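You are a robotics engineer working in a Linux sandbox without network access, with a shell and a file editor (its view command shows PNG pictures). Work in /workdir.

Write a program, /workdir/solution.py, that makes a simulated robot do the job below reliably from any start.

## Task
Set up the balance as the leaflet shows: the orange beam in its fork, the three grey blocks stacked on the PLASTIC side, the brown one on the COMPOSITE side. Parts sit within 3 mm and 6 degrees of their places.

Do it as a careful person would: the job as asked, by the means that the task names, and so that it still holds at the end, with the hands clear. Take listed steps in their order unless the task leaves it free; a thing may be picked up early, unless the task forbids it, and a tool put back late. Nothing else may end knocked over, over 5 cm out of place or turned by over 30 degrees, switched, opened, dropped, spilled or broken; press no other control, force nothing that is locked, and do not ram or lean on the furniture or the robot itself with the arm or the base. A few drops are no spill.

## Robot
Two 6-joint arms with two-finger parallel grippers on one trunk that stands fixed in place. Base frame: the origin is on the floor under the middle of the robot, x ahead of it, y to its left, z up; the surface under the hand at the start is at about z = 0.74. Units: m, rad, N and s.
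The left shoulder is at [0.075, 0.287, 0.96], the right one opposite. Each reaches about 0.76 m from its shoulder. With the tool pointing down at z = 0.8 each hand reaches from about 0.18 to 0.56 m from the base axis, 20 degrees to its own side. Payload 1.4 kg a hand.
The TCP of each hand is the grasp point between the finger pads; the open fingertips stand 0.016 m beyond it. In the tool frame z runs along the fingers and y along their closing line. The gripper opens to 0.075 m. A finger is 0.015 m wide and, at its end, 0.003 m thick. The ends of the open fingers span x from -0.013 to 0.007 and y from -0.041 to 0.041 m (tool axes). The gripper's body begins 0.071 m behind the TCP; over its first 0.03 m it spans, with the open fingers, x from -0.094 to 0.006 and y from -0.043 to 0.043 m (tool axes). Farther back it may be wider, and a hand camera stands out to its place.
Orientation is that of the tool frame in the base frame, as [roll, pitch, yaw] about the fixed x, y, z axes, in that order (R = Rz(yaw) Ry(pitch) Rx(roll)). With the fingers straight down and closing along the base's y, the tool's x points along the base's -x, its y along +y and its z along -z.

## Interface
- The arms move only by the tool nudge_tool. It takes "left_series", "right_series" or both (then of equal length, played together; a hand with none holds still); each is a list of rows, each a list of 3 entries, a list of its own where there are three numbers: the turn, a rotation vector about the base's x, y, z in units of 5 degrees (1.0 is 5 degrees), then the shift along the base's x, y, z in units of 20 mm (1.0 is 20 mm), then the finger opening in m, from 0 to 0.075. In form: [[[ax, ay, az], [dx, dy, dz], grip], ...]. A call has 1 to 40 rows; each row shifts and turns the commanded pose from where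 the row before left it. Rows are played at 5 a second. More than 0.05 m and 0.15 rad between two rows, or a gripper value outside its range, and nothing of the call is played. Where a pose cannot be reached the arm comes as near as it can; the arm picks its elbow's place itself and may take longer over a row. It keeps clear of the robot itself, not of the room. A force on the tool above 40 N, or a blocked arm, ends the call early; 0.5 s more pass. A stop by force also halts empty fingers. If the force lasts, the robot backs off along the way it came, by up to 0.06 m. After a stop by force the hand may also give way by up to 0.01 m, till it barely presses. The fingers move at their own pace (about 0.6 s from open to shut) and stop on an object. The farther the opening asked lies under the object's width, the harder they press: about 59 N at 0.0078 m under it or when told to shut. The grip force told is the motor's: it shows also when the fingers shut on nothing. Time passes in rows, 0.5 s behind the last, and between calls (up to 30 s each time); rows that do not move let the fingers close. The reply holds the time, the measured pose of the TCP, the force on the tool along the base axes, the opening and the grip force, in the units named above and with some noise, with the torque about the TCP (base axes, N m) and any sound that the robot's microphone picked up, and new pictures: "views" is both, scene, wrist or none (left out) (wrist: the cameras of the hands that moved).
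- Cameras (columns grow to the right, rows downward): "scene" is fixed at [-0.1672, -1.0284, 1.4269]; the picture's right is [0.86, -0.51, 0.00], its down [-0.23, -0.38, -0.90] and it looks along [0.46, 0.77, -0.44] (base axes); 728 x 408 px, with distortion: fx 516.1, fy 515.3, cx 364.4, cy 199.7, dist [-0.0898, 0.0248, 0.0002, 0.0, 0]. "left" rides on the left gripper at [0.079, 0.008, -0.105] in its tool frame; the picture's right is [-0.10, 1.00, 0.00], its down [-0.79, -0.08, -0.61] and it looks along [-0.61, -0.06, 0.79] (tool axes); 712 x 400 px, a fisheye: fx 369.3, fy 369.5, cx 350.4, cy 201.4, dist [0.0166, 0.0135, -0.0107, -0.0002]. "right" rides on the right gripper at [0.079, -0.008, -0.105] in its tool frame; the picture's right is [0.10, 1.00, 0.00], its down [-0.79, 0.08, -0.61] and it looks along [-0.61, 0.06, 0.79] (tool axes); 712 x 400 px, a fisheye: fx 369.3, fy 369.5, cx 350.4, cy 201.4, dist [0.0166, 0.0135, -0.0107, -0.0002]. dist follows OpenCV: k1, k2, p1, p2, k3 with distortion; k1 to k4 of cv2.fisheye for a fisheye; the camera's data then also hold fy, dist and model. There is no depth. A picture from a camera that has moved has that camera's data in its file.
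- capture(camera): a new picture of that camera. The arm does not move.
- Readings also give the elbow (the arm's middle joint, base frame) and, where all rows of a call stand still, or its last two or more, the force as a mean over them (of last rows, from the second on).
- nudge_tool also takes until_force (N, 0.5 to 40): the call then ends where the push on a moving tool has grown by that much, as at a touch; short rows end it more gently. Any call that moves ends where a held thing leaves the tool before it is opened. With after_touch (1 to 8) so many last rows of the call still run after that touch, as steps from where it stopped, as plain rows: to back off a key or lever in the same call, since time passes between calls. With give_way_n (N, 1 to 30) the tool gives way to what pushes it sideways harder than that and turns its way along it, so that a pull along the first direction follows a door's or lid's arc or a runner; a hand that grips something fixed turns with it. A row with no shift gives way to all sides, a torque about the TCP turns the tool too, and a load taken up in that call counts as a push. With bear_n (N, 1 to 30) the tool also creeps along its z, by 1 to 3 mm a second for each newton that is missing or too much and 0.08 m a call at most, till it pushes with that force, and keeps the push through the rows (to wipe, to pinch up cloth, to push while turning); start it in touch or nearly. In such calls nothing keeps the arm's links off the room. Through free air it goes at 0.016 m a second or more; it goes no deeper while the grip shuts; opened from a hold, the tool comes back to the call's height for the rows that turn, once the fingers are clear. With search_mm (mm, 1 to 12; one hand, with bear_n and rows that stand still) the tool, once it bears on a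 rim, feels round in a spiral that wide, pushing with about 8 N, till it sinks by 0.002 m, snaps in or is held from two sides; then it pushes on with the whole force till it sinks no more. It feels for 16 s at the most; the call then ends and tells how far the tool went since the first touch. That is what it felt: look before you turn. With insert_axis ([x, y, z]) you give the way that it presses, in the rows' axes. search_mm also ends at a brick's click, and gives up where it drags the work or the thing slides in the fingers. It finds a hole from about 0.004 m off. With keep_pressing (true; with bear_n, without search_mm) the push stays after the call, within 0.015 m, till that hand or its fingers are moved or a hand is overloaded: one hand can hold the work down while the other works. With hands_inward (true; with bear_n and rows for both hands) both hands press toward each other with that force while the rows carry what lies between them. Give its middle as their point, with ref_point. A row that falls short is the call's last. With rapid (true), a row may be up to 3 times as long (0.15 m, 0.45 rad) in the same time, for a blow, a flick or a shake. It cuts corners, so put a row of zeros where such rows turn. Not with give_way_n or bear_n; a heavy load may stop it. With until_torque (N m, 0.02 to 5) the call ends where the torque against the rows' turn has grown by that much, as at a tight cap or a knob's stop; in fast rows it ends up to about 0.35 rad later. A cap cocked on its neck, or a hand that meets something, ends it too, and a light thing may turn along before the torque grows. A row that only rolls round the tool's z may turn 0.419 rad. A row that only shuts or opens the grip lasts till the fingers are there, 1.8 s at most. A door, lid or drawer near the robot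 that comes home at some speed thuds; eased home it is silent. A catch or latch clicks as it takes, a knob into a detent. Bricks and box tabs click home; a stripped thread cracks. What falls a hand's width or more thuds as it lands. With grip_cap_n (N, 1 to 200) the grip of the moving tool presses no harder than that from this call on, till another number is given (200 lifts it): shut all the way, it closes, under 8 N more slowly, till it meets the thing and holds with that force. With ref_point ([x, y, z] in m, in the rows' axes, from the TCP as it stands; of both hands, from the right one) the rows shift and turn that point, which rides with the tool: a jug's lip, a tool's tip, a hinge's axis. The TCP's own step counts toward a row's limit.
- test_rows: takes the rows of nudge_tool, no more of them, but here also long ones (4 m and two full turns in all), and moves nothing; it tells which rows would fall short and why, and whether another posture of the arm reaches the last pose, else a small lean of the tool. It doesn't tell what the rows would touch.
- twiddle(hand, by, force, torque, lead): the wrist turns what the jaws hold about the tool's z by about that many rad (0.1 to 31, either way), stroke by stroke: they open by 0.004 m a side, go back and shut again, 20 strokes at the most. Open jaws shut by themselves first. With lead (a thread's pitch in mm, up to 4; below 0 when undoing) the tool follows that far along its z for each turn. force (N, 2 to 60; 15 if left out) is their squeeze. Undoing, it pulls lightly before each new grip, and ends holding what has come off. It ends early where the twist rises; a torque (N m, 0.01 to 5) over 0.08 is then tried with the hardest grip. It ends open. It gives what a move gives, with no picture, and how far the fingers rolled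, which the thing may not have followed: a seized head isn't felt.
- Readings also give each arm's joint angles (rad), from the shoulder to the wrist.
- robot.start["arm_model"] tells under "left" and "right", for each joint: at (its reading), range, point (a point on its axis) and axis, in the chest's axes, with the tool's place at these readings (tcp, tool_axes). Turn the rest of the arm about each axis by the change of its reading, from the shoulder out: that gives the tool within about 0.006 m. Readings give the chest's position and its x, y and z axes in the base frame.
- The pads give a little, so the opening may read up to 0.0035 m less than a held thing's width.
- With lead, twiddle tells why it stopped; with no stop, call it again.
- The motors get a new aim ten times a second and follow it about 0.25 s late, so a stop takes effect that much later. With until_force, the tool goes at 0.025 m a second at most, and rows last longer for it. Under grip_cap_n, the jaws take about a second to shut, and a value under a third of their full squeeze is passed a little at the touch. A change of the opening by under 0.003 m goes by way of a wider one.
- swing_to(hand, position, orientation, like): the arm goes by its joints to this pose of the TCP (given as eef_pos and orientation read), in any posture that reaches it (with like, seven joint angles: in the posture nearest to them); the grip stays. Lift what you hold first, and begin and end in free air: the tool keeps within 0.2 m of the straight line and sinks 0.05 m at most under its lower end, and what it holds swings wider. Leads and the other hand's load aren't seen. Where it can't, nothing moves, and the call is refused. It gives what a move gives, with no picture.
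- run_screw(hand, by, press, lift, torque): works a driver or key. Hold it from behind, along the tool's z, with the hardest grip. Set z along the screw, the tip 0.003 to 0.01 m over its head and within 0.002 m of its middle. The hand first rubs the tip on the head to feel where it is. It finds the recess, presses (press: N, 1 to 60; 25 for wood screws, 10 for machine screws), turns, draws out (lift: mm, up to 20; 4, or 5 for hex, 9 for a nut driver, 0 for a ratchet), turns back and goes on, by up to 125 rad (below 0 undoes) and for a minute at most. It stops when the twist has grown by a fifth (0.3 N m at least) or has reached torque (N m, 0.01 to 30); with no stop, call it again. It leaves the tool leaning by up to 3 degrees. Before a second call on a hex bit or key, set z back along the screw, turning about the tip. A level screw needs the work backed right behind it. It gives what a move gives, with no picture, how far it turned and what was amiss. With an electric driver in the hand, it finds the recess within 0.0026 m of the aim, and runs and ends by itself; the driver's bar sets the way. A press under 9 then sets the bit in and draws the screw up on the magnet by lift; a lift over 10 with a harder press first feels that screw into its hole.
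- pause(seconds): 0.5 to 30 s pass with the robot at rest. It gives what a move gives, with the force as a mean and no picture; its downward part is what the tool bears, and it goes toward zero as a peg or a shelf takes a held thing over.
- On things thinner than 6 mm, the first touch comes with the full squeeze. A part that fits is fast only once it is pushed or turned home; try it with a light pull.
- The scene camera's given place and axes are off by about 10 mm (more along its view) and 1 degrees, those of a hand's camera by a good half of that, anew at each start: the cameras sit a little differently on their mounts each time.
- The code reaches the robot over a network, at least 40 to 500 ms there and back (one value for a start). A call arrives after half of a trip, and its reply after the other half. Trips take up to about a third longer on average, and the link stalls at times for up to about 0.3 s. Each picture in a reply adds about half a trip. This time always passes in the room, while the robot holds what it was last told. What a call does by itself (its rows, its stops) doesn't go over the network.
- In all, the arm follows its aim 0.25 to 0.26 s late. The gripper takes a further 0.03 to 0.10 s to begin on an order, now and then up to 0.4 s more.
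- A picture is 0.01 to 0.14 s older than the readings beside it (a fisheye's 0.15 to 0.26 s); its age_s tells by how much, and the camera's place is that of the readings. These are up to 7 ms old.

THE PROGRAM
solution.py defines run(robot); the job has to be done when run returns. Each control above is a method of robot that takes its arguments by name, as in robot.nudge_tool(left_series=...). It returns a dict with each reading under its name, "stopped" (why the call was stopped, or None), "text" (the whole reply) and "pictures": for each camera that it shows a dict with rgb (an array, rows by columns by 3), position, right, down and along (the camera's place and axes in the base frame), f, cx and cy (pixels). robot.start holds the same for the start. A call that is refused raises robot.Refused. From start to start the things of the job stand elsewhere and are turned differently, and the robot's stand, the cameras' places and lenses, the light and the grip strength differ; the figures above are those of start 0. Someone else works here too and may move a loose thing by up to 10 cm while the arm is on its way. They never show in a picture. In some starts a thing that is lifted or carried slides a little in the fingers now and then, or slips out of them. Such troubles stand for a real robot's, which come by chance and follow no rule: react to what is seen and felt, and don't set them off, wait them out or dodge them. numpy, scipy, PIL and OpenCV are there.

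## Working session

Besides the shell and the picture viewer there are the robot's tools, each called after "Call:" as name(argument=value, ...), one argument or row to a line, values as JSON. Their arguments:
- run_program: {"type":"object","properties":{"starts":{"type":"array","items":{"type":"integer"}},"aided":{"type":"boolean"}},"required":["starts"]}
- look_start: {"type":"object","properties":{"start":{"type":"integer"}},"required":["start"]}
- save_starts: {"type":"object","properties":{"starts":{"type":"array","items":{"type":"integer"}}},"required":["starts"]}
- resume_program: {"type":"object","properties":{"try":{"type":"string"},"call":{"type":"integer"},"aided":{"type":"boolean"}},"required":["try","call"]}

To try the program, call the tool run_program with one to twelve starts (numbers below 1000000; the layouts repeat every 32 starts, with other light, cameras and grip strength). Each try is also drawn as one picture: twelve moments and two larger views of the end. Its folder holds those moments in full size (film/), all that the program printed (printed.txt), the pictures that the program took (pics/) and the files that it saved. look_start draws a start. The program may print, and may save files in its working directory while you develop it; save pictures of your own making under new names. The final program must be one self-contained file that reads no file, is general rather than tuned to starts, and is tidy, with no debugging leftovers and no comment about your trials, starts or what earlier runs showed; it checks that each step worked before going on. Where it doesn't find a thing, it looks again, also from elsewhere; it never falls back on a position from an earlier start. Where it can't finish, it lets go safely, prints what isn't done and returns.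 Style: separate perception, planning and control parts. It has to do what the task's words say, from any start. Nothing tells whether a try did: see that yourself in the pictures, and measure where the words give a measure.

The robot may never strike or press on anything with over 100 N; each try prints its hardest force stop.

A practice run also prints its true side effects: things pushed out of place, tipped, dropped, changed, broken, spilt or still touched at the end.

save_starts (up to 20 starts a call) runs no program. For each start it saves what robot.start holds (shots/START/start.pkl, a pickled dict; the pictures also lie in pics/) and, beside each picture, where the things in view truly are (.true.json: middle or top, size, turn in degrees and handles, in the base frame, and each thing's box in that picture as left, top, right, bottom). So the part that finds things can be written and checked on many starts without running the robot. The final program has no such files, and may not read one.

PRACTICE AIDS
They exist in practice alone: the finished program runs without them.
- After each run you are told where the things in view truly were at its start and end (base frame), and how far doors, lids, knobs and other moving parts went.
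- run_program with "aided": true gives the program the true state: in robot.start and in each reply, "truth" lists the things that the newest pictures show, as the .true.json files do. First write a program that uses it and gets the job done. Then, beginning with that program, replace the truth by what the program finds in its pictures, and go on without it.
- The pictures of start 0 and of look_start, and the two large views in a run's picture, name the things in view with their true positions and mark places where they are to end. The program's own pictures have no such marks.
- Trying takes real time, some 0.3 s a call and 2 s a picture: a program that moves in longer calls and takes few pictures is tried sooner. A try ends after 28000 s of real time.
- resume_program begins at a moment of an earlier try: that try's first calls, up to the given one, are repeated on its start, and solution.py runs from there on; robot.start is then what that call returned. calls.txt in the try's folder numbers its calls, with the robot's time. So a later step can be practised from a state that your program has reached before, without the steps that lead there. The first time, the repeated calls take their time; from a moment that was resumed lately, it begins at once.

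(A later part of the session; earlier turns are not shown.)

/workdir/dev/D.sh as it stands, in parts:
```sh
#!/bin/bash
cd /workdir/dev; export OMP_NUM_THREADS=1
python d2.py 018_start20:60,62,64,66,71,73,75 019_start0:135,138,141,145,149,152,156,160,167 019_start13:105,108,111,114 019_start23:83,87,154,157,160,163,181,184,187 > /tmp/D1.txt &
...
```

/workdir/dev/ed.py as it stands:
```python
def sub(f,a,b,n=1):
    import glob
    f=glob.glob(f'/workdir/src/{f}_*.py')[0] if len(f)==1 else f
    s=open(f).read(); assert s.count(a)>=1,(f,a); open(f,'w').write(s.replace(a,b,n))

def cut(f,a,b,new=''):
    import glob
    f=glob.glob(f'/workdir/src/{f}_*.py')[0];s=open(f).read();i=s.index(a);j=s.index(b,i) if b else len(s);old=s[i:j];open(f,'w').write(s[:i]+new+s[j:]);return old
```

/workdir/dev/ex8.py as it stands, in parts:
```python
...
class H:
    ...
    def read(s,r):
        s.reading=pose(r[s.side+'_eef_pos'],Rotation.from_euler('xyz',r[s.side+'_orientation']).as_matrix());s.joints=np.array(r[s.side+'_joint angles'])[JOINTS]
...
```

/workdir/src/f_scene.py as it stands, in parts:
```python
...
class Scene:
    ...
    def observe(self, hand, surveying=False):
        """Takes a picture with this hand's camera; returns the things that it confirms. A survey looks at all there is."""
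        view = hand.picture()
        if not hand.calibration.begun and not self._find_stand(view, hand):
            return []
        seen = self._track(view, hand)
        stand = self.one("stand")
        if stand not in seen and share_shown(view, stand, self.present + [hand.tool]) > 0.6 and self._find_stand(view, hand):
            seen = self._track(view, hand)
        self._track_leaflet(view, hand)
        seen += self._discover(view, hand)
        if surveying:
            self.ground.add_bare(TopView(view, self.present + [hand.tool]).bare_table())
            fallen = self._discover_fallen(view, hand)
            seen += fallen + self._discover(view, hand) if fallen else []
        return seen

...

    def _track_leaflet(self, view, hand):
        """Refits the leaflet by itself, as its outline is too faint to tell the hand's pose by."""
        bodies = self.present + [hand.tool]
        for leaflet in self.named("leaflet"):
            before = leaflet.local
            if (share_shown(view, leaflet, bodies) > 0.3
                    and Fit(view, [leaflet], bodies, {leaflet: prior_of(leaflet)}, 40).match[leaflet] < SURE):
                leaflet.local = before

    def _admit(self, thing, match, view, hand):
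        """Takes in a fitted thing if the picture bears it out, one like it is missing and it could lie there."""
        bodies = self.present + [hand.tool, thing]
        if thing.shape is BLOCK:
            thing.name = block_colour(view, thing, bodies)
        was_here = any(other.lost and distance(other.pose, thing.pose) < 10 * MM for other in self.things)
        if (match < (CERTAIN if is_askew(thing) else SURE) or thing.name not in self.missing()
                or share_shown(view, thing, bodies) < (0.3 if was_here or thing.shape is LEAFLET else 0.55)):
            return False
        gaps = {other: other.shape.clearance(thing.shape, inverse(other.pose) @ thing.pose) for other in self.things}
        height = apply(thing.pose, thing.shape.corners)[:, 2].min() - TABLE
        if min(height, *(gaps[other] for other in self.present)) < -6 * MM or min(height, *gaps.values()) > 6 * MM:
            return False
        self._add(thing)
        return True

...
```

```bash
cd /workdir; python - <<'E'
import sys; sys.path.insert(0,'/workdir/dev')
from ed import *
sub('f','        self._track_leaflet(view, hand)\n','')
s=open('src/f_scene.py').read()
a=s.index('    def _track_leaflet'); b=s.index('    def _admit')
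open('src/f_scene.py','w').write(s[:a]+s[b:])
E
grep -n leaflet src/f_scene.py; diff -r bak/src_9 src; cat src/g_plan.py
```

```text
7:SHAPES = {"stand": STAND, "leaflet": LEAFLET, "beam": BEAM, "brown": BLOCK, "grey": BLOCK}
8:WANTED = {"stand": 1, "leaflet": 1, "beam": 1, "brown": 1, "grey": 3}
237:        for name, yaws, count in (("leaflet", np.arange(-110, -69, 4) * DEG, 6), ("beam", ALL_YAWS, 2), ("grey", ALL_YAWS, 10)):
250:        top = TopView(view, self.named("leaflet") + [hand.tool], self.present if lost else [])
diff -r bak/src_9/g_plan.py src/g_plan.py
35c35
<     return max(np.linalg.norm(error[:3]), distance(thing.parent.local @ thing.local, seat(tilt) @ step.place)) < 2.4 * MM
---
>     return max(np.linalg.norm(error[:3]), distance(thing.parent.local @ thing.local, seat(tilt) @ step.place)) < 2.2 * MM
237c237
<         """The ways to take the thing from where it is, best first."""
---
>         """The ways to take the thing from where it is, best first. Only as a last resort may it swing against another."""
243c243,245
<             yield from (pick for pick in picks if self.can_work(*pick[:3], thing.pose @ pick.turned))
---
>             yield from (pick for pick in picks if self.can_work(*pick[:3], thing.pose @ pick.turned)
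>                         and (skew == 0 or self.work_room == self.WORK_ROOMS[-1]
>                              or self.gap(thing.shape, (thing.pose @ pick.turned)[None], thing, table=False) > 5 * MM))
diff -r bak/src_9/i_job.py src/i_job.py
53a54,55
>             if unseen[0].lost:
>                 raise Setback(f"the {unseen[0].name} is no longer where it was")
58c60
<         for _ in range(tries):
---
>         for leeway in 1 + 0.1 * np.arange(tries):
61c63
<             if within(body, goal(), tolerance):
---
>             if within(body, goal(), leeway * tolerance):
163c165
<             raise Setback(f"the {thing.name} has been moved")
---
>             raise Setback(f"the {thing.name} is no longer where it was")
209c211
<                      and bring(1.5, twist((1.2, 0.9, 1.5), (1, 1.5, 0.5)), 6))
---
>                      and bring(1.5, twist((1.1, 0.6, 1.3), (1, 1.5, 0.5)), 7))
247c249
<         stages = [(7, None, twist((1.5, 1.5, 2), 1.5)), (1.5, None, twist((1.1, 1.1, 1.5), 1.2))]
---
>         stages = [(7, None, twist((1.5, 1.5, 2), 1.5)), (0.8, None, twist(0.9, 1.2))]
249c251
<             stages.append((0, 0, twist((1.3, 1.3, 1.0), 1.2)))
---
>             stages.append((0, 0, twist((0.9, 0.9, 0.8), 1.2)))
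251c253
<                               [block, beam], 5) for height, tilt, tolerance in stages)
---
>                               [block, beam], 6) for height, tilt, tolerance in stages)


# ======================================================================================================================
# Planning: the steps of the job, and when each is done
# ======================================================================================================================

Step = collections.namedtuple("Step", "name bearer place words")
STEPS = [Step("beam", "stand", seat(), "the beam in its fork"),
         Step("brown", "beam", tray_place(1), "the brown block on the COMPOSITE tray")]
STEPS += [Step("grey", "beam", tray_place(-1, level), f"grey block {level + 1} on the PLASTIC tray") for level in range(3)]
HALF_TURN = np.diag([-1.0, -1.0, 1.0, 1.0])


def goes_in_tray(step):
    return step.bearer == "beam" and step.place[2, 3] < (TRAY_FLOOR + BLOCK_SIZE[2]) * MM


def misfit(thing, step):
    """The twist from the step's place to the thing, whichever way round it lies."""
    return min((twist_between(step.place, thing.local @ half) for half in (np.eye(4), HALF_TURN)), key=lambda t: abs(t[5]))


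def sits(thing, step):
    """Whether the thing is as near to the step's place as the job asks."""
    error = misfit(thing, step)
    return np.linalg.norm(error[:3]) < 2.9 * MM and np.linalg.norm(error[3:]) < 5.5 * DEG


def is_neat(thing, step):
    """Whether it is so with some room to spare, also as seen from the stand; after the last step the beam is level."""
    error = misfit(thing, step)
    if thing.shape is BEAM:
        return abs(error[1]) < 0.85 * MM and abs(error[5]) < 0.7 * DEG
    tilt = 0 if step is STEPS[-1] else twist_between(seat(), thing.parent.local)[4] / DEG
    return max(np.linalg.norm(error[:3]), distance(thing.parent.local @ thing.local, seat(tilt) @ step.place)) < 2.2 * MM


def swung(beam, tilt=None, centring=0.0):
    """The seated beam's pose with another tilt (degrees), and drawn by a share toward the middle of its fork."""
    error = twist_between(seat(), beam.local)
    error[[0, 1, 5]] *= 1 - centring
    error[4] = error[4] if tilt is None else tilt * DEG
    return beam.parent.pose @ stepped(seat(), error)


def tipped(place, inset, height):
    """A block's pose over its place in a tray, with its far, outer corner lowest, so far in and so high (mm)."""
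    outward = np.sign(place[0, 1] * place[0, 3])
    corner = pose(BLOCK_SIZE * (0.5, 0.5 * outward, -0.5) * MM)
    return stepped(place @ corner, twist((-inset, -inset * outward, height), (-FULL_TILT * outward, 4.5, 0))) @ inverse(corner)


# ======================================================================================================================
# Planning: grasps, places to set things down, and ways between them
# ======================================================================================================================

# tool: the tool's pose in the thing's frame; back: the way out in that frame; opening: of the fingers on the way in;
# stance: in which the thing is let go on the table.
Grasp = collections.namedtuple("Grasp", "tool back opening stance", defaults=[UPRIGHT])
Pick = collections.namedtuple("Pick", "hand thing grasp turned")  # turned: the thing's frame for the grasp, in its own


def grasp_from_above(x, z, lean, opening):
    """Closes along the thing's y, with the fingertips at this x and z (mm)."""
    leaning = tool_pose((0, 0, 0), 0, lean * DEG)
    tool = shifted(leaning, np.array([x, 0, z]) * MM - leaning[:3, :3] @ FINGERTIP)
    return Grasp(tool, np.array([-15, 0, 42]) * MM, opening * MM)


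def grasp_from_beside(x, y, slant, stance=UPRIGHT):
    """Closes along the thing's z, with the grasp point at this x and y (mm) and the camera toward the thing's middle."""
    level = np.array([(-np.sign(x), 0, 0), (0, 0, np.sign(x)), (0, 1, 0)], float).T
    tool = pose(np.array([x, y, 0]) * MM, turn((0, 0, slant * DEG)) @ level)
    return Grasp(tool, -55 * MM * tool[:3, 2], 50 * MM, stance)


def grasp_on_tray(end, lean):
    """Closes on the long walls of one of the beam's trays."""
    tool, back, opening, _ = grasp_from_above(-33, -69.5, lean, 70)
    across = flat_pose(end * TRAY_ARM * MM, 0, 0, np.pi / 2)
    return Grasp(across @ tool, across[:3, :3] @ back, opening)


# In the order of preference. Only a block that is held near one end, by leaning fingers, gets past the beam's leg.
# A block that stands on its narrow side is taken across its thickness and let go so tilted that it falls flat.
GRASPS = {
    BLOCK: [grasp_from_above(x, -1.5, lean, opening) for opening in (70, 57)
            for x, lean in ((-28, 35), (-28, 41), (-8, 5), (-5, 20), (-28, 15), (0, 35))]
    + [grasp_from_beside(x, -19, slant, (-45, 0)) for slant in (0, 25, -25) for x in (-5, 5)],
    BEAM: [grasp_from_above(-58, -9, lean, 44) for lean in (15, 30, 0)]
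    + [grasp_from_beside(x, -4, slant) for slant in (0, 15, -15) for x in (-40, 40)]
    + [grasp_from_above(x, -9, lean, 44) for x, lean in ((-70, 35), (-35, 30), (35, 20))]
    + [grasp_on_tray(end, 35) for end in (-1, 1)] + [grasp_from_beside(x, -12, 0) for x in (-40, 40)],
}
SYMMETRIES = {BEAM: [np.eye(4), HALF_TURN], BLOCK: [np.eye(4), HALF_TURN, np.diag([1, -1, -1, 1]), np.diag([-1, 1, -1, 1])]}
WIDTHS = {BLOCK: BLOCK_SIZE, BEAM: (53, 10, 22)}    # between the fingers, as they close along x, y or z
SKEWS = {BLOCK: (0, 14, -14, 26, -26), BEAM: (0,)}  # degrees; a block turns into line as the fingers close
LIFT = {BLOCK: 0.025, BEAM: 0.035}                  # how far a thing goes straight up from its place


def line(start, end, step=0.01):
    count = int(max(distance(start, end) / step, np.linalg.norm(turn_vector(inverse(start) @ end)) / (4 * step))) + 2
    return np.array([blend(start, end, share) for share in np.linspace(0, 1, count)])


def arc(hand, start, end, level, step=0.012):
    """Poses from start to end: round the shoulder with the load kept level, or else straight by the joints."""
    centre = hand.shoulder * (1, 1, 0)

    def polar(tool):
        x, y, z = tool[:3, 3] - centre
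        bearing, heading = np.arctan2(y, x), np.arctan2(-tool[1, 0], -tool[0, 0])
        return np.r_[np.hypot(x, y), bearing, z, wrapped(heading - bearing), turn_vector(inverse(tool_pose((0, 0, 0), heading)) @ tool)]

    def cartesian(radius, bearing, z, heading, *tilt):
        return stepped(tool_pose(centre + (radius * np.cos(bearing), radius * np.sin(bearing), z), bearing + heading), (0, 0, 0, *tilt))

    joints = hand.arm.solve([start, end])
    count = int(max(distance(start, end), np.abs(joints[1] - joints[0]).max() / 4) / step) + 2
    if level:
        return np.array([cartesian(*row) for row in np.linspace(polar(start), polar(end), count)])
    return hand.arm.chain(np.linspace(*joints, count))[0]


class Planner:
    EASY_ROOM, WORK_ROOMS, WAY_ROOM = 0.25, (0.1, 0.03), 0.02  # rad that the joints keep in hand
    WORK_GAP, WAY_GAP = 2 * MM, 20 * MM                        # what the hand and its load keep clear by
    HIGH = 0.96                                                # above this only the walls stand round the table
    PARKING = np.array([[0.2, 0.47, 0]])                       # the room is free so far to the left
    TRUNK_TOP, TRUNK_FRONT, ARM_FRONT = 0.85, 0.085, 0.05      # the robot's own bulk, ahead of its shoulders

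    def __init__(self, scene, hands):
        self.scene, self.hands = scene, hands
        self.failures = collections.Counter()
        self.work_room = self.WORK_ROOMS[0]

    def note_failure(self, pick):
        self.failures[pick.hand, pick.thing, id(pick.grasp)] += 1

    def gap(self, shape, poses, skip=None, table=True):
        """The least gap between the shape at these poses and the room, leaving out one thing and what that bears."""
        points = apply(poses, shape.corners).reshape(-1, 3)
        left, _, right, far = self.scene.ground.insets(points, self.PARKING).T
        shoulders, heights = [hand.shoulder for hand in self.hands], points[:, 2]
        ahead = (points - shoulders[0]) @ unit(np.cross(shoulders[0] - shoulders[1], (0, 0, 1)))
        gaps = [left, far, np.maximum(right, heights - self.HIGH), heights - TABLE if table else left,
                np.maximum(ahead - self.TRUNK_FRONT, heights - self.TRUNK_TOP), ahead - self.ARM_FRONT]
        return min(np.min(gaps), *(thing.shape.clearance(shape, inverse(thing.pose) @ poses)
                                   for thing in self.scene.present if skip not in thing.lineage))

    def hand_gap(self, hand, tools, opening, skip=None):
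        """The least gap of the hand at these poses; it also keeps out of the other hand's parking place."""
        fingers = hand_shape(round(opening / MM))
        apart = (hand.sign * apply(tools, np.vstack([fingers.corners, WRIST.corners]))[..., 1]).min() + 0.26
        return min(apart, self.gap(fingers, tools, skip), self.gap(WRIST, tools, skip))

    @staticmethod
    def _work_tools(thing, grasp, places):
        """For each place, the tool's poses: at the grasp, backed out of it, and with the thing lifted."""
        tools = np.stack([places @ grasp.tool, places @ shifted(grasp.tool, grasp.back), places @ grasp.tool], -3)
        tools[..., 2, 2, 3] += LIFT[thing.shape]
        return tools

    def _room(self, hand, thing, grasp, places):
        tools = self._work_tools(thing, grasp, np.asarray(places))
        return hand.calibration.room(tools.reshape(-1, 4, 4)).reshape(-1, 3).min(1)

    def _is_clear(self, hand, thing, grasp, place):
        at, back, lifted = self._work_tools(thing, grasp, place)
        return self.hand_gap(hand, np.vstack([line(at, back), line(at, lifted)]), grasp.opening, thing) > self.WORK_GAP

    def can_work(self, hand, thing, grasp, place):
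        """Whether the hand can take the thing from this place, or leave it there."""
        return self._room(hand, thing, grasp, [place])[0] > self.work_room and self._is_clear(hand, thing, grasp, place)

    def _final_room(self, hand, thing, grasp, step):
        """The room that the joints have at the step's place, and that place in its bearer's frame, the better way round."""
        bearer = self.scene.one(step.bearer)

        def room(place):
            ways_in = [bearer.pose @ tipped(place, 2, 11), swung(bearer, FULL_TILT) @ tipped(place, 0, 0)] if goes_in_tray(step) else []
            return min([self._room(hand, thing, grasp, [bearer.pose @ place])[0]]
                       + [hand.calibration.room([way_in @ grasp.tool])[0] for way_in in ways_in])

        return max(((room(place), place) for place in (step.place, step.place @ HALF_TURN)), key=lambda option: option[0])

    def final_place(self, hand, thing, grasp, step, least_room=None):
        """The step's place in its bearer's frame, if the hand can leave the thing there with this grasp; else None."""
        room, place = self._final_room(hand, thing, grasp, step)
        above = raised(self.scene.one(step.bearer).pose @ place, 3 * MM)
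        return place if room > (least_room or self.work_room) and self._is_clear(hand, thing, grasp, above) else None

    def _ease(self, hand, thing, grasp, step):
        """Ranks the ways to do the step: those that have failed twice come last, those that stretch the arm before them."""
        room = self._final_room(hand, thing, grasp, step)[0] if step else 0
        return -(self.failures[hand, thing, id(grasp)] // 2), min(room, self.EASY_ROOM)

    def is_in_the_way(self, thing, step):
        """Whether the thing lies on the balance or against it, or where the step's thing is to go."""
        bearer = self.scene.one(step.bearer)
        bodies = [bearer, Body(SHAPES[step.name], step.place, bearer)] if step.bearer == "beam" else [Body(BEAM, step.place, bearer)]
        return any(body.shape.clearance(thing.shape, inverse(body.pose) @ thing.pose) < 10 * MM for body in bodies)

    def _spots(self, thing, stance):
        """Poses of the thing all over the table."""
        ground = self.scene.ground
        grid = np.stack(np.meshgrid(*(np.arange(*span, 0.02) for span in ground.bounds.T), [0]), -1).reshape(-1, 3)
        spots = np.tile([thing.shape.on_table(0, 0, yaw, stance) for yaw in np.arange(0, 360, 10) * DEG], (len(grid), 1, 1, 1))
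        spots[..., :2, 3] = apply(ground.frame, grid)[:, None, :2]
        spots = spots.reshape(-1, 4, 4)
        corners = np.array(list(itertools.product(*zip(thing.shape.low, thing.shape.high))))
        return spots[ground.insets(apply(spots, corners)).min((1, 2)) > 0.02]

    def waiting_place(self, hand, thing, grasp, step):
        """A place on the table where this grasp can leave the thing, and from where some hand can then do the step."""
        spots = self._spots(thing, grasp.stance)
        rooms = self._room(hand, thing, grasp, spots)
        spots, rooms = spots[rooms > self.work_room], rooms[rooms > self.work_room]
        detours = np.linalg.norm(spots[:, :2, 3] - thing.pose[:2, 3], axis=1)
        if step is None or grasp.stance != UPRIGHT or not len(spots):
            options = [(min(room, 0.3) - detour, spot, None) for room, detour, spot in zip(rooms, detours, spots)]
        else:
            options, finals = [], [(other, thing, last) for other in self.hands for last in GRASPS[thing.shape]
                                   if self.final_place(other, thing, last, step) is not None]
            finals.sort(key=lambda final: self._ease(*final, step), reverse=True)
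            for (rank, final), turned in itertools.product(enumerate(finals[:4]), (np.eye(4), HALF_TURN)):
                both = np.minimum(rooms, self._room(*final, spots @ turned))
                options += [(min(both[k], 0.3) - 0.5 * detours[k] - 0.03 * rank, spots[k], (*final, spots[k] @ turned))
                            for k in np.flatnonzero(both > self.work_room + 0.05)]
        for _, spot, onward in sorted(options, key=lambda option: -option[0])[:4000]:
            if (self.gap(thing.shape, spot[None], thing, table=False) > 0.018
                    and self.can_work(hand, thing, grasp, spot) and (onward is None or self.can_work(*onward))):
                return spot
        return None

    def picks(self, thing):
        """The ways to take the thing from where it is, best first. Only as a last resort may it swing against another."""
        for skew, grasp in itertools.product(SKEWS[thing.shape] if thing.parent is None else [0], GRASPS[thing.shape]):
            pivot = pose(grasp.tool[:3, 3])
            picks = [Pick(hand, thing, grasp, symmetry @ pivot @ flat_pose(0, 0, 0, skew * DEG) @ inverse(pivot))
                     for hand in self.hands if hand.calibration.begun for symmetry in SYMMETRIES[thing.shape]]
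            picks.sort(key=lambda pick: -self._room(*pick[:3], [thing.pose @ pick.turned])[0])
            yield from (pick for pick in picks if self.can_work(*pick[:3], thing.pose @ pick.turned)
                        and (skew == 0 or self.work_room == self.WORK_ROOMS[-1]
                             or self.gap(thing.shape, (thing.pose @ pick.turned)[None], thing, table=False) > 5 * MM))

    def choose_pick(self, things, step):
        """A way to take one of the things straight to the step's place, or else to the table; with no step, to the table."""
        for self.work_room in self.WORK_ROOMS:
            picks = [pick for thing in things for pick in self.picks(thing)]
            options = [(self._ease(*pick[:3], None), self.waiting_place, pick) for pick in picks]
            options += [(self._ease(*pick[:3], step), self.final_place, pick) for pick in picks if step]
            for _, place_for, pick in sorted(options, key=lambda option: option[0], reverse=True):
                if place_for(*pick[:3], step) is not None:
                    return pick
        return None

    def vantage(self, hand, point, swing, away):
        """A free pose from which the camera shows the point as steeply as the arm can, swung so many degrees round it."""
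        x, y, _ = point - hand.shoulder
        tools = [stepped(tool_pose(point, np.arctan2(y, x) + swing * DEG, lean * DEG), (0.03, 0, -away - more, 0, 0, 0))
                 for more in (0, 0.05, -0.04) for lean in (0, 8, 16, 24, 32, 40)]
        return next((tool for tool, room in zip(tools, hand.calibration.room(tools))
                     if room > self.WORK_ROOMS[0] and self.hand_gap(hand, tool[None], FULL_OPENING) > self.WAY_GAP), None)

    def search_points(self):
        """Where to look for what is missing: where things were lost, then all over the table from there outward."""
        (left, near), (right, far) = self.scene.ground.bounds
        grid = itertools.product(np.linspace(left + 0.1, right - 0.1, 6), np.linspace(near, far, 5)[[1, 3]], [0])
        lost = [np.r_[thing.pose[:2, 3], TABLE] for thing in self.scene.things if thing.lost]
        points = apply(self.scene.ground.frame, np.array(list(grid)))
        return lost + sorted(points, key=lambda point: min((np.linalg.norm(point - other) for other in lost), default=0))

    def lowest(self, hand):
        """The tool's pose straight below where it is, at which its load is about to touch."""
        load = self.scene.load_of(hand)
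        for drop in np.arange(0, 0.4, 2 * MM):
            tool = raised(hand.tool.pose, -drop)
            if min(self.hand_gap(hand, tool[None], hand.width, load), self.gap(load.shape, (tool @ load.local)[None], load)) < 3 * MM:
                break
        return tool

    def _way_gap(self, hand, tools, opening):
        load = self.scene.load_of(hand)
        gap = self.hand_gap(hand, tools, opening, load)
        if load is None:
            return gap
        carried = tools @ load.local
        return min(gap, self.gap(load.shape, carried, load), self.scene.ground.insets(carried[:, :3, 3]).min())

    def way_out(self, hand):
        """The end of a short, straight way from where the hand is: upward, unless another way is freer."""
        start = hand.tool.pose
        up, back = np.array([0, 0, 1.0]), -start[:3, 2]
        ends = [shifted(start, 0.045 * unit(way)) for way in (up, up + back, back)]
        return max(ends, key=lambda end: min(self._way_gap(hand, line(start, end)[1:], hand.width), 2 * MM,
                                             hand.calibration.room([end])[0]))

    def _gate(self, hand, end, opening, height, retreat, inward):
        """The straight way from an end of a route to a free pose, at least so high and so far drawn back; else None."""
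        way = hand.shoulder - end[:3, 3] if inward else end[:3, 0] * abs(end[2, 2]) - end[:3, 2]
        lifted = raised(end, max(0.0, height - end[2, 3]))
        gates = [shifted(lifted, unit(way * (1, 1, 0)) * (retreat + more)) for more in (0, 0.02, 0.04, 0.06, 0.08, 0.11, 0.15)]
        least_gap = min(self.WAY_GAP, self._way_gap(hand, end[None], opening) - 1 * MM)
        least_room = min(0.06, hand.calibration.room([end])[0] - 0.01)
        return next((line(end, gate) for gate, room in zip(gates, hand.calibration.room(gates))
                     if room > least_room and self._way_gap(hand, gate[None], opening) > self.WAY_GAP
                     and self._way_gap(hand, line(end, gate), opening) > least_gap), None)

    def route(self, hand, goal, opening, hover=0.0):
        """Three stretches of poses (out, across, in) on a low, free way to the goal, at least `hover` over it; else None."""
        ends = np.array([hand.tool.pose, goal])
        gate = functools.cache(lambda k, *where: self._gate(hand, ends[k], opening, *where))
        room = min(self.WAY_ROOM, hand.calibration.room(ends).min() - 0.01)
        ways = itertools.product((0, 0.015, 0.03, 0.05, 0.08, 0.12, 0.17, 0.22), (0, 0.04, 0.1, 0.18), *[(False, True)] * 2)
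        for rise, retreat, inward, by_joints in sorted(ways, key=lambda way: way[0] + 0.7 * way[1] + 0.08 * way[3]):
            height = ends[:, 2, 3].min() + rise
            first = gate(0, max(height, ends[0, 2, 3]), retreat, inward)
            last = gate(1, max(height, ends[1, 2, 3] + hover), retreat, inward)
            if first is not None and last is not None:
                across = arc(hand, first[-1], last[-1], not by_joints)
                if (hand.calibration.room(np.vstack([first, across, last])).min() > room
                        and self._way_gap(hand, across, opening) > self.WAY_GAP):
                    return first, across, last[::-1]
        return None


def held_width(thing, tool):
    """How thick the thing is between the fingers of a tool at this pose in its frame."""
    return WIDTHS[thing.shape][np.abs(tool[:3, 1]).argmax()] * MM
```

```bash
cd /workdir; cat src/h_hand.py src/i_job.py
```

```text
# ======================================================================================================================
# Control: one hand
# ======================================================================================================================

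class Setback(Exception):
    """A step has not gone as planned; the job goes on from a new look at how things stand."""


def camera_pose(picture):
    axes = np.array([picture["right"], picture["down"], picture["along"]]).T
    return pose(picture["position"], Rotation.from_matrix(axes).as_matrix())


def paced(poses, pace):
    """One pose a row along the stretch, eased at both ends, and at most `pace` (m) apart."""
    lengths = [np.hypot(distance(a, b), 0.2 * np.linalg.norm(turn_vector(inverse(a) @ b))) for a, b in zip(poses, poses[1:])]
    marks = np.r_[0, np.cumsum(lengths)]
    count = int(marks[-1] / pace + 2 * min(1, marks[-1] / pace)) + 1
    speeds = np.minimum(np.minimum(np.arange(count) + 1, count - np.arange(count)), 3)
    places = np.interp(marks[-1] * np.cumsum(speeds) / speeds.sum(), marks, np.arange(len(poses)))
    return [blend(poses[k], poses[k + 1], place - k) for place in places for k in [min(int(place), len(poses) - 2)]]


class Drive:
    """The soft joints of an arm. A joint only moves once its aim leads it by more than its friction and its play."""

    PLAY = np.array([2.7, 0, 0, 0, 1.5, 1.0]) * 1e-3       # rad to either side, between a motor and its link
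    FRICTION = np.array([4.2, 0, 8.2, 4.8, 6.5, 6]) * 1e-3  # rad to either side, between an aim and its motor
    FRICTION_PER_LOAD = np.array([0, 1.75, 0, 0, 0, 0]) * 1e-3
    GIVE = np.array([0, 18, 18, 160, 160, 160]) * 1e-3      # rad for each N m of what the hand carries
    CLEAR_STEP = 3e-3                                       # rad; a smaller step is not driven in full

    def __init__(self, arm, reading):
        self.arm = arm
        self.motors = self.links = self.aim = arm.solve([reading])[0]
        self.bias = np.zeros(6)  # the lead at which a joint is in the middle between its two ways
        self.weight, self.centre = 0.0, np.zeros(3)  # of what is carried, in N and in the tool's frame

    def sag(self, joints):
        tools, points, axes = self.arm.chain(joints)
        return self.GIVE * (np.cross(apply(tools, self.centre[None]) - points, (0, 0, -self.weight)) * axes).sum(2)

    def _leads(self, joints):
        return self.bias - self.sag(joints)

    def _widths(self, joints):
        return self.PLAY + self.FRICTION + self.FRICTION_PER_LOAD * np.abs(self.arm.load(joints))

    def aims(self, path):
        """The aims that take the links along a path of joint angles, and the way in which each moves at its end."""
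        leads, widths = self._leads(path), self._widths(path)
        ways, aims = 0.5 * np.clip((self.aim - self.links - leads[0]) / widths[0], -1, 1), []
        for joints, step, width in zip(path + leads, np.diff(path, axis=0, prepend=[self.links]), widths):
            ways = np.clip(ways + step / self.CLEAR_STEP, -1, 1)
            aims.append(joints + ways * width)
        return np.array(aims), ways

    def update(self, aim, reading, ways):
        """Takes in where the motors have got to."""
        before, self.aim, self.motors = self.links, *self.arm.solve([aim, reading])
        self.links = np.clip(self.links, self.motors - self.PLAY, self.motors + self.PLAY)
        width, lead = self._widths(self.links[None])[0], self.aim - self.links - self._leads(self.links[None])[0]
        slid = (np.abs(ways) == 1) & (np.abs(self.links - before) > self.CLEAR_STEP)
        self.bias += 0.7 * (lead - np.where(slid, ways * width, np.clip(lead, -width, width)))


class Hand:
    """Moves one arm and takes its pictures. `tool` is where the hand truly is, `aim` what the arm was last told."""

    ROWS = 40  # the most that a call takes

    def __init__(self, robot, side):
        self.robot, self.side, self.sign = robot, side, 1 if side == "left" else -1
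        self.arm = Arm(robot.start, side)
        self.calibration = Calibration(self.arm)
        self.tool = Body(None, np.eye(4), name="hand")
        self.grip = FULL_OPENING
        self.aim = self._pose_in(robot.start)
        self.drive = Drive(self.arm, self.aim)
        self._read(robot.start, np.zeros(6))
        self.mount = inverse(self.aim) @ camera_pose(robot.start["pictures"][side])
        self.camera = Body(None, self.mount, self.tool)

    @property
    def shoulder(self):
        return self.arm.points[0] + (*self.calibration.errors[18:], 0)

    def aloft(self, x=0.29, y=0.39):
        """A pose high over the table, so far out to the arm's own side; as given, it is where the hand is parked."""
        return self.calibration.tool(tool_pose((x, y * self.sign, 1.0)))

    def _pose_in(self, reply):
        return pose(reply[self.side + "_eef_pos"], Rotation.from_euler("xyz", reply[self.side + "_orientation"]).as_matrix())

    def _read(self, reply, ways):
        self.drive.update(self.aim, self._pose_in(reply), ways)
        self.reading = self.arm.chain(self.drive.links[None])[0][0]
        self.width = reply[self.side + "_width"]
        self.tool.shape, self.tool.local = hand_shape(round(self.width / MM)), self.calibration.tool(self.reading)

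    def _play(self, aims, ways=np.zeros(6)):
        """Sends the arm through these commanded poses, one a row."""
        rows = []
        for aim in aims:
            for part in paced([self.aim, aim], 0.012) if distance(self.aim, aim) > 0.045 else [aim]:
                change = np.r_[turn_vector(part @ inverse(self.aim)) / (5 * DEG), (part - self.aim)[:3, 3] / (20 * MM)]
                rows.append([change[:3].tolist(), change[3:].tolist(), float(self.grip)])
                self.aim = part
        for first in range(0, len(rows), self.ROWS):
            try:
                reply = self.robot.nudge_tool(**{self.side + "_series": rows[first:first + self.ROWS]}, views="none")
            except self.robot.Refused as refusal:
                reply = {**self.robot.pause(seconds=0.5), "stopped": str(refusal)}
            if reply["stopped"]:
                self.aim = self._pose_in(reply)
                self._read(reply, np.zeros(6))
                raise Setback(f"the {self.side} arm was stopped ({reply['stopped']})")
        self._read(reply, ways)

    def picture(self):
        return View(self.robot.capture(camera=self.side)["pictures"][self.side], self.camera)

    def find_mount(self):
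        """Finds how the camera sits on the hand, from where it shows the open fingers."""
        Fit(self.picture(), [self.tool], [self.tool], {self.camera: (self.mount, spread((3.5, 3.5, 6), 0.35))}, 200)

    def shut(self):
        self.grip = 0.0
        self._play([self.aim])

    def bear(self, thing):
        """Allows for the thing's weight from the next move on."""
        self.drive.weight, self.drive.centre = WEIGHTS[thing.name], apply(thing.local, CENTRES[thing.shape])[0]

    def let_go(self, opening):
        """Opens the fingers, and at once takes back what the arm was lifting, so that it does not spring up."""
        joints = self.drive.aim + self.drive.sag(self.drive.links[None])
        self.grip, self.drive.weight = opening, 0.0
        self._play(self.arm.chain(joints)[0][[0, 0]])

    def wait(self, rows=3):
        self._play([self.aim] * rows)

    def follow(self, stretches, pace):
        """Moves the tool along these stretches of true poses, easing through the corners between them."""
        tools = [self.tool.pose]
        for stretch in stretches:
            tools += paced([tools[-1], *stretch[1:]], pace)
        joints = self.calibration.joints(tools)
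        aims, ways = self.drive.aims(self.drive.links + joints[1:] - joints[0])
        self._play(self.arm.chain(aims[[*range(len(aims)), -1]])[0], ways)

    def move(self, body, goals, pace=6 * MM):
        """Takes the body, which is the tool or the thing in it, through these poses on straight lines."""
        tools = [self.tool.pose] + [goal @ inverse(body.pose) @ self.tool.pose for goal in goals]
        self.follow([line(start, end) for start, end in zip(tools, tools[1:])], pace)

    def settle(self, body, goal, tolerance, tries=4):
        """Brings the body to the goal by the arm's readings; slight turns are let be."""
        for _ in range(tries):
            error = twist_between(goal, body.pose)
            if (np.abs(error) < tolerance).all():
                break
            self.move(body, [stepped(goal, error * (np.abs(error) < 0.4 * tolerance) * (0, 0, 0, 1, 1, 1))])


# ======================================================================================================================
# Control: the job
# ======================================================================================================================

ROUGHLY = twist(3, 2.5)


class Job:
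    MOST_TURNS, MOST_MISHAPS, MOST_SWEEPS = 70, 10, 3

    def __init__(self, robot):
        self.robot = robot
        self.hands = [Hand(robot, "left"), Hand(robot, "right")]
        self.scene = Scene()
        self.planner = Planner(self.scene, self.hands)
        self.placed = []  # the things that were seen in their places, in the order of the steps
        self.tries = collections.Counter()  # how often a thing has been left on the balance for each step
        self.pick = None   # how the thing that is being fetched or carried is taken
        self.mishaps = 0   # the setbacks since a thing was last taken or let go
        self.sweeps = 0    # the searches in vain since then

    # Moving and looking

    def travel(self, hand, goal, opening=None, hover=None):
        """Brings the hand to the goal, or with `hover` to a pose at least so far over it; the other hand makes way."""
        for other in self.hands:
            if other is not hand:
                self.park(other)
        self.go(hand, goal, opening, hover)

    def go(self, hand, goal, opening=None, hover=None):
        route = self.planner.route(hand, goal, max(opening or 0.0, hand.width), hover or 0.0)
        if route is None:
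            raise Setback(f"there is no free way for the {hand.side} hand")
        route = route if hover is None else route[:2]
        if opening is not None:
            hand.follow(route[:1], 0.022)
            hand.grip, route = opening, route[1:]
        hand.follow(route, 0.014 if self.scene.load_of(hand) else 0.022)

    def park(self, hand):
        if distance(hand.tool.pose, hand.aloft()) > 0.05:
            self.go(hand, hand.aloft())

    def look(self, hand, *things):
        """Takes a picture, or two, that must show these things."""
        for _ in range(2):
            seen = self.scene.observe(hand)
            unseen = [thing for thing in things if thing not in seen]
            if not unseen:
                return
            if unseen[0].lost:
                raise Setback(f"the {unseen[0].name} is no longer where it was")
        raise Setback(f"the {hand.side} camera does not show the {unseen[0].name} where it should be")

    def align(self, hand, body, goal, tolerance, watched, tries=3):
        """Moves and looks till the picture shows the body at the goal, which is a function; says whether it does."""
        for leeway in 1 + 0.1 * np.arange(tries):
            hand.settle(body, goal(), 0.8 * tolerance, 3)
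            self.look(hand, *watched)
            if within(body, goal(), leeway * tolerance):
                return True
        return False

    def view(self, hand, point, swing, away=0.16):
        """Looks at the point from a vantage; returns what is seen, or None if the hand cannot get to one."""
        tool = self.planner.vantage(hand, point, swing, away)
        if tool is None or self.planner.route(hand, tool, hand.width) is None:
            return None
        self.travel(hand, tool, 3 * MM)
        return self.scene.observe(hand, surveying=True)

    # Finding the things and checking the work

    def begin(self):
        """Has both hands look over the table from high up, till each has seen the stand and the leaflet's place is known."""
        for hand in self.hands:
            hand.follow([arc(hand, hand.tool.pose, hand.aloft(), False)], 0.022)
            hand.find_mount()
        for x in (0.31, 0.36, 0.27):
            for hand in [hand for hand in self.hands if not (hand.calibration.begun and self.scene.one("leaflet"))]:
                hand.grip = 3 * MM
                for y in (0.39, 0.25, 0.1):
                    hand.move(hand.tool, [hand.aloft(x, y)], 0.022)
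                    self.scene.observe(hand, surveying=True)
                hand.move(hand.tool, [hand.aloft()], 0.022)

    def search(self):
        """Looks for the missing things all over the table, from another side each time."""
        swing = (0, 30, -30)[self.sweeps]
        self.sweeps += 1
        for point in self.planner.search_points():
            hands = sorted(self.hands, key=lambda hand: np.linalg.norm(point - hand.shoulder))
            any(self.view(hand, point, swing, away=0.2) is not None for hand in hands)
            if not self.scene.missing() or self.strays():
                self.sweeps = 0
                return

    def inspect(self, thing):
        """Takes a closer look at a thing on the balance; it is lost if no view shows it."""
        point = apply(thing.pose, CENTRES[thing.shape])[0]
        hands = sorted(self.hands, key=lambda hand: distance(hand.tool.pose, thing.pose))
        views = (self.view(hand, point, swing) for swing in (0, 30, -30) for hand in hands)
        if not any(thing in seen for seen in itertools.islice((seen for seen in views if seen is not None), 3)):
            self.scene.lose(thing)

    def review(self, unseen=()):
        """Notes which steps are done. Nothing is found wanting without a closer look."""
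        placed = []
        for step in STEPS:
            things = [thing for thing in self.on_balance() if thing.name == step.name and thing not in placed]
            if not things:
                break
            thing = min(things, key=lambda thing: distance(thing.local, step.place))
            settled = thing in self.placed and len(self.on_balance()) > 1
            checks = [sits] if settled or self.tries[step.words] > 2 else [sits, is_neat]
            if (thing in unseen or not all(check(thing, step) for check in checks)) and not self.scene.covered(thing):
                self.inspect(thing)
            if thing.lost or not all(check(thing, step) for check in checks):
                break
            placed.append(thing)
        self.placed = placed

    def on_balance(self):
        return [thing for thing in self.scene.present if self.scene.one("stand") in thing.lineage[1:]]

    def strays(self):
        """The things that lie askew, and the blocks on the balance that are not in their places; the uppermost first."""
        things = [thing for thing in self.scene.present if is_askew(thing)]
        things += [thing for thing in self.on_balance() if thing.shape is BLOCK and thing not in self.placed]
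        return sorted(things, key=lambda thing: (thing.shape is BEAM, thing.name == "brown" and not is_askew(thing), -thing.pose[2, 3]))

    def spares(self, step):
        """The things that could be used for the step, the nearest first."""
        goal = self.scene.one(step.bearer).pose @ step.place
        return sorted(set(self.scene.named(step.name)) - set(self.placed), key=lambda thing: distance(thing.pose, goal))

    # Taking

    def fetch(self, step):
        """Takes a thing for the step, or first one that has strayed."""
        strays = self.strays()
        choices = [(strays, step)] if len(strays) == 1 and strays[0].name == step.name else []
        choices += [([stray], None) for stray in strays]
        if not any(self.planner.is_in_the_way(stray, step) for stray in strays):
            choices.append((self.spares(step), step))
        self.pick = next(filter(None, (self.planner.choose_pick(*choice) for choice in choices)), None)
        if self.pick is None:
            thing = (strays or self.spares(step))[0]
            self.inspect(thing)
            raise Setback(f"no hand can take the {thing.name}")
        hand, thing, grasp, turned = self.pick
        planned_at = thing.pose

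        def tool(backed):
            if not within(thing, planned_at, twist(12, 8)):
                raise Setback(f"the {thing.name} has been moved")
            return thing.pose @ turned @ shifted(grasp.tool, backed * grasp.back)

        self.travel(hand, tool(1), grasp.opening, hover=0.05)
        self.scene.observe(hand)
        if thing.lost:
            raise Setback(f"the {thing.name} is no longer where it was")
        self.align(hand, hand.tool, lambda: tool(1), ROUGHLY, [thing])
        self.align(hand, hand.tool, lambda: tool(0), twist(2, 2), [thing])
        self.take(hand, thing, grasp, turned)

    def take(self, hand, thing, grasp, turned):
        hand.shut()
        if not -4.5 * MM < hand.width - held_width(thing, grasp.tool) < 2 * MM:
            hand.let_go(grasp.opening)
            raise Setback(f"the fingers did not close on the {thing.name}")
        miss = twist_between(thing.pose @ turned @ grasp.tool, hand.tool.pose)
        thing.parent, thing.local = hand.tool, inverse(stepped(grasp.tool, miss * (1, 0, 1, 0, 1, 0)))
        hand.bear(thing)
        self.mishaps = self.sweeps = 0
        hand.settle(hand.tool, raised(hand.tool.pose, LIFT[thing.shape]), twist(5, 3), 3)
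        self.look(hand, thing)

    # Setting down

    def deliver(self, hand, step):
        """Brings the thing in the hand to the step's place if it can, or else to the table."""
        thing = self.scene.load_of(hand)
        grasp, place = self.pick.grasp._replace(tool=inverse(thing.local)), None
        if thing.name != step.name or any(self.planner.is_in_the_way(stray, step) for stray in self.strays()):
            step = None
        elif self.mishaps < 3:
            place = self.planner.final_place(hand, thing, grasp, step, Planner.WAY_ROOM)
        bearer = self.scene.one(step.bearer) if place is not None else None
        if bearer is None:
            places = (self.planner.waiting_place(hand, thing, grasp, onward) for onward in (step, None))
            place = next((place for place in places if place is not None), None)
            self.planner.note_failure(self.pick)
        if place is None:
            raise Setback(f"there is no place for the {thing.name}")

        def bring(height, tolerance, tries):
            return self.align(hand, thing, lambda: (bearer.pose if bearer else np.eye(4)) @ raised(place, height * MM),
                              tolerance, [thing, bearer] if bearer else [thing], tries)

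        self.travel(hand, raised((bearer.pose @ place if bearer else place) @ grasp.tool, LIFT[thing.shape]), hover=0.015)
        self.look(hand, thing)
        bring(LIFT[thing.shape] / MM, ROUGHLY, 3)
        if bearer is None:
            there = bring(2, twist((5, 5, 2), (1.5, 1.5, 3)), 4)
        elif thing.shape is BEAM:
            there = (bring(27, twist((2.5, 1.6, 3), 1.5), 4) and bring(9, twist((1.6, 1.4, 2.5), 1.2), 4)
                     and bring(1.5, twist((1.1, 0.6, 1.3), (1, 1.5, 0.5)), 7))
        elif goes_in_tray(step):
            there = self.put_in_tray(hand, thing, bearer, place)
        else:
            there = self.put_on_stack(hand, thing, bearer, place, step is STEPS[-1])
        if not there:
            raise Setback(f"the {thing.name} would not go to its place")
        if bearer:
            self.tries[step.words] += 1
        self.release(hand, thing, bearer, grasp)

    def put_in_tray(self, hand, block, beam, place):
        """Dips the block's far, outer corner into the tray, slides it home and levels it. The tray goes down with it."""
        over_rim = tipped(place, 2.3, TRAY_RIM - TRAY_FLOOR + 4)
        if not self.align(hand, block, lambda: beam.pose @ over_rim, twist((1.3, 1.3, 2), (1.2, 1.2, 0.8)), [block, beam], 5):
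            return False
        dipped, home = beam.pose @ tipped(place, 2.3, 1.5), tipped(place, 0.2, 0.8)
        hand.move(block, [dipped], 3 * MM)
        hand.settle(block, dipped, twist((2, 2, 1.5), 2), 1)
        hand.move(block, [beam.pose @ home, swung(beam, FULL_TILT) @ home], 3 * MM)
        self.look(hand, block, beam)
        if not within(block, swung(beam, FULL_TILT) @ home, twist((1.2, 1.2, 1.6), 1.5)):
            self.align(hand, block, lambda: swung(beam, FULL_TILT) @ home, twist((1.2, 1.2, 1.6), 1.5), [block, beam], 2)
        goal = middle = swung(beam, FULL_TILT, centring=1) @ raised(place, 0.5 * MM)
        for _ in range(6):
            hand.move(block, [goal], 3 * MM)
            self.look(hand, block, beam)
            if not within(block, beam.pose @ place, twist((2.5, 2.5, 3.2), 2.3)):
                return False
            askew = yaw_of(beam.local)
            if abs(askew) < 0.4 * DEG and within(block, middle, twist((1.3, 1.3, 2.5), 2)):
                break
            against_wall = beam.local[1, 3] - np.sign(askew * place[0, 3]) * TRAY_PLAY * MM  # to push the beam straight
            goal = middle if abs(askew) < 0.4 * DEG else shifted(middle, against_wall * beam.parent.pose[:3, 1])
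        return True

    def put_on_stack(self, hand, block, beam, place, last):
        """Brings the block just over the one under it. The last one then goes down with the stack till the beam is level."""
        stages = [(7, None, twist((1.5, 1.5, 2), 1.5)), (0.8, None, twist(0.9, 1.2))]
        if last:
            stages.append((0, 0, twist((0.9, 0.9, 0.8), 1.2)))
        return all(self.align(hand, block, lambda: swung(beam, tilt, centring=0.5) @ raised(place, height * MM), tolerance,
                              [block, beam], 6) for height, tilt, tolerance in stages)

    def release(self, hand, thing, bearer, grasp):
        way_out = thing.pose[:3, :3] @ grasp.back
        self.scene.set_down(thing, bearer)
        self.pick, self.mishaps = None, 0
        hand.let_go(grasp.opening)
        hand.settle(hand.tool, shifted(hand.tool.pose, way_out), twist(6, 3), 2)
        seen = self.scene.observe(hand)
        self.review(unseen=[thing] if thing not in seen else [])
        if len(self.placed) == len(STEPS):
            self.review(unseen=self.placed[-1:])

    def put_down(self, hand):
        """Lets go of what the hand holds without the camera's help: over free table if it gets there, and as low as can be."""
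        thing = self.scene.load_of(hand)
        grasp = self.pick.grasp._replace(tool=inverse(thing.local))
        with contextlib.suppress(Setback):
            place = self.planner.waiting_place(hand, thing, grasp, None)
            if place is not None:
                self.travel(hand, raised(place @ grasp.tool, LIFT[thing.shape]))
        with contextlib.suppress(Setback):
            hand.settle(hand.tool, self.planner.lowest(hand), twist(3, 3), 2)
        hand.let_go(grasp.opening)
        self.scene.lose(thing)
        self.pick = None
        hand.settle(hand.tool, self.planner.way_out(hand), twist(6, 3), 2)

    # The whole

    def advance(self):
        """Does the next thing that there is to do; says whether there was any."""
        step = STEPS[len(self.placed)]
        wanted = set(self.scene.missing()) - {"leaflet"}
        if self.pick and self.scene.load_of(self.pick.hand):
            if self.mishaps < 6:
                self.deliver(self.pick.hand, step)
            else:
                self.put_down(self.pick.hand)
        elif self.strays() or (self.spares(step) and (self.sweeps or not wanted)):
            self.fetch(step)
        elif self.sweeps < self.MOST_SWEEPS:
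            self.search()
        else:
            print(f"The {step.name} is not to be found.")
            return False
        return True

    def recover(self):
        """Finds out what the hands still hold, takes them away from the work, and looks at how things stand."""
        seen = []
        for hand in self.hands:
            load = self.scene.load_of(hand)
            if load:
                hand.wait()
                if hand.width < held_width(load, inverse(load.local)) - 5 * MM:
                    self.scene.lose(load)
                    hand.drive.weight = 0.0
            if hand.tool.pose[2, 3] < Planner.HIGH - 0.04:
                hand.settle(hand.tool, self.planner.way_out(hand), twist(6, 3), 2)
                seen += self.scene.observe(hand)
        if not any(map(self.scene.load_of, self.hands)):
            self.review(unseen=[thing for thing in self.on_balance()[-1:] if thing not in seen])

    def work(self):
        shaken = False
        for _ in range(self.MOST_TURNS):
            try:
                if shaken:
                    shaken = False
                    self.recover()
                if len(self.placed) == len(STEPS) or self.mishaps > self.MOST_MISHAPS or not self.advance():
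                    return
            except Exception as setback:
                print(f"Setback: {setback}.")
                shaken, self.mishaps = True, self.mishaps + 1
                if self.pick:
                    self.planner.note_failure(self.pick)

    def wind_up(self):
        """Puts down what is still held and takes the hands away."""
        for hand, attempt in itertools.product(self.hands, range(3)):
            with contextlib.suppress(Setback):
                if self.scene.load_of(hand):
                    self.put_down(hand)
                elif attempt and hand.tool.pose[2, 3] < Planner.HIGH:
                    hand.settle(hand.tool, self.planner.way_out(hand), twist(6, 3), 2)
                self.park(hand)


def run(robot):
    job = Job(robot)
    try:
        job.begin()
    except Setback as setback:
        print(f"Setback: {setback}.")
    if job.scene.one("stand"):
        job.work()
        job.wind_up()
    else:
        print("The balance's stand is not to be found.")
    for step in STEPS[len(job.placed):]:
        print(f"Not done: {step.words}.")
```

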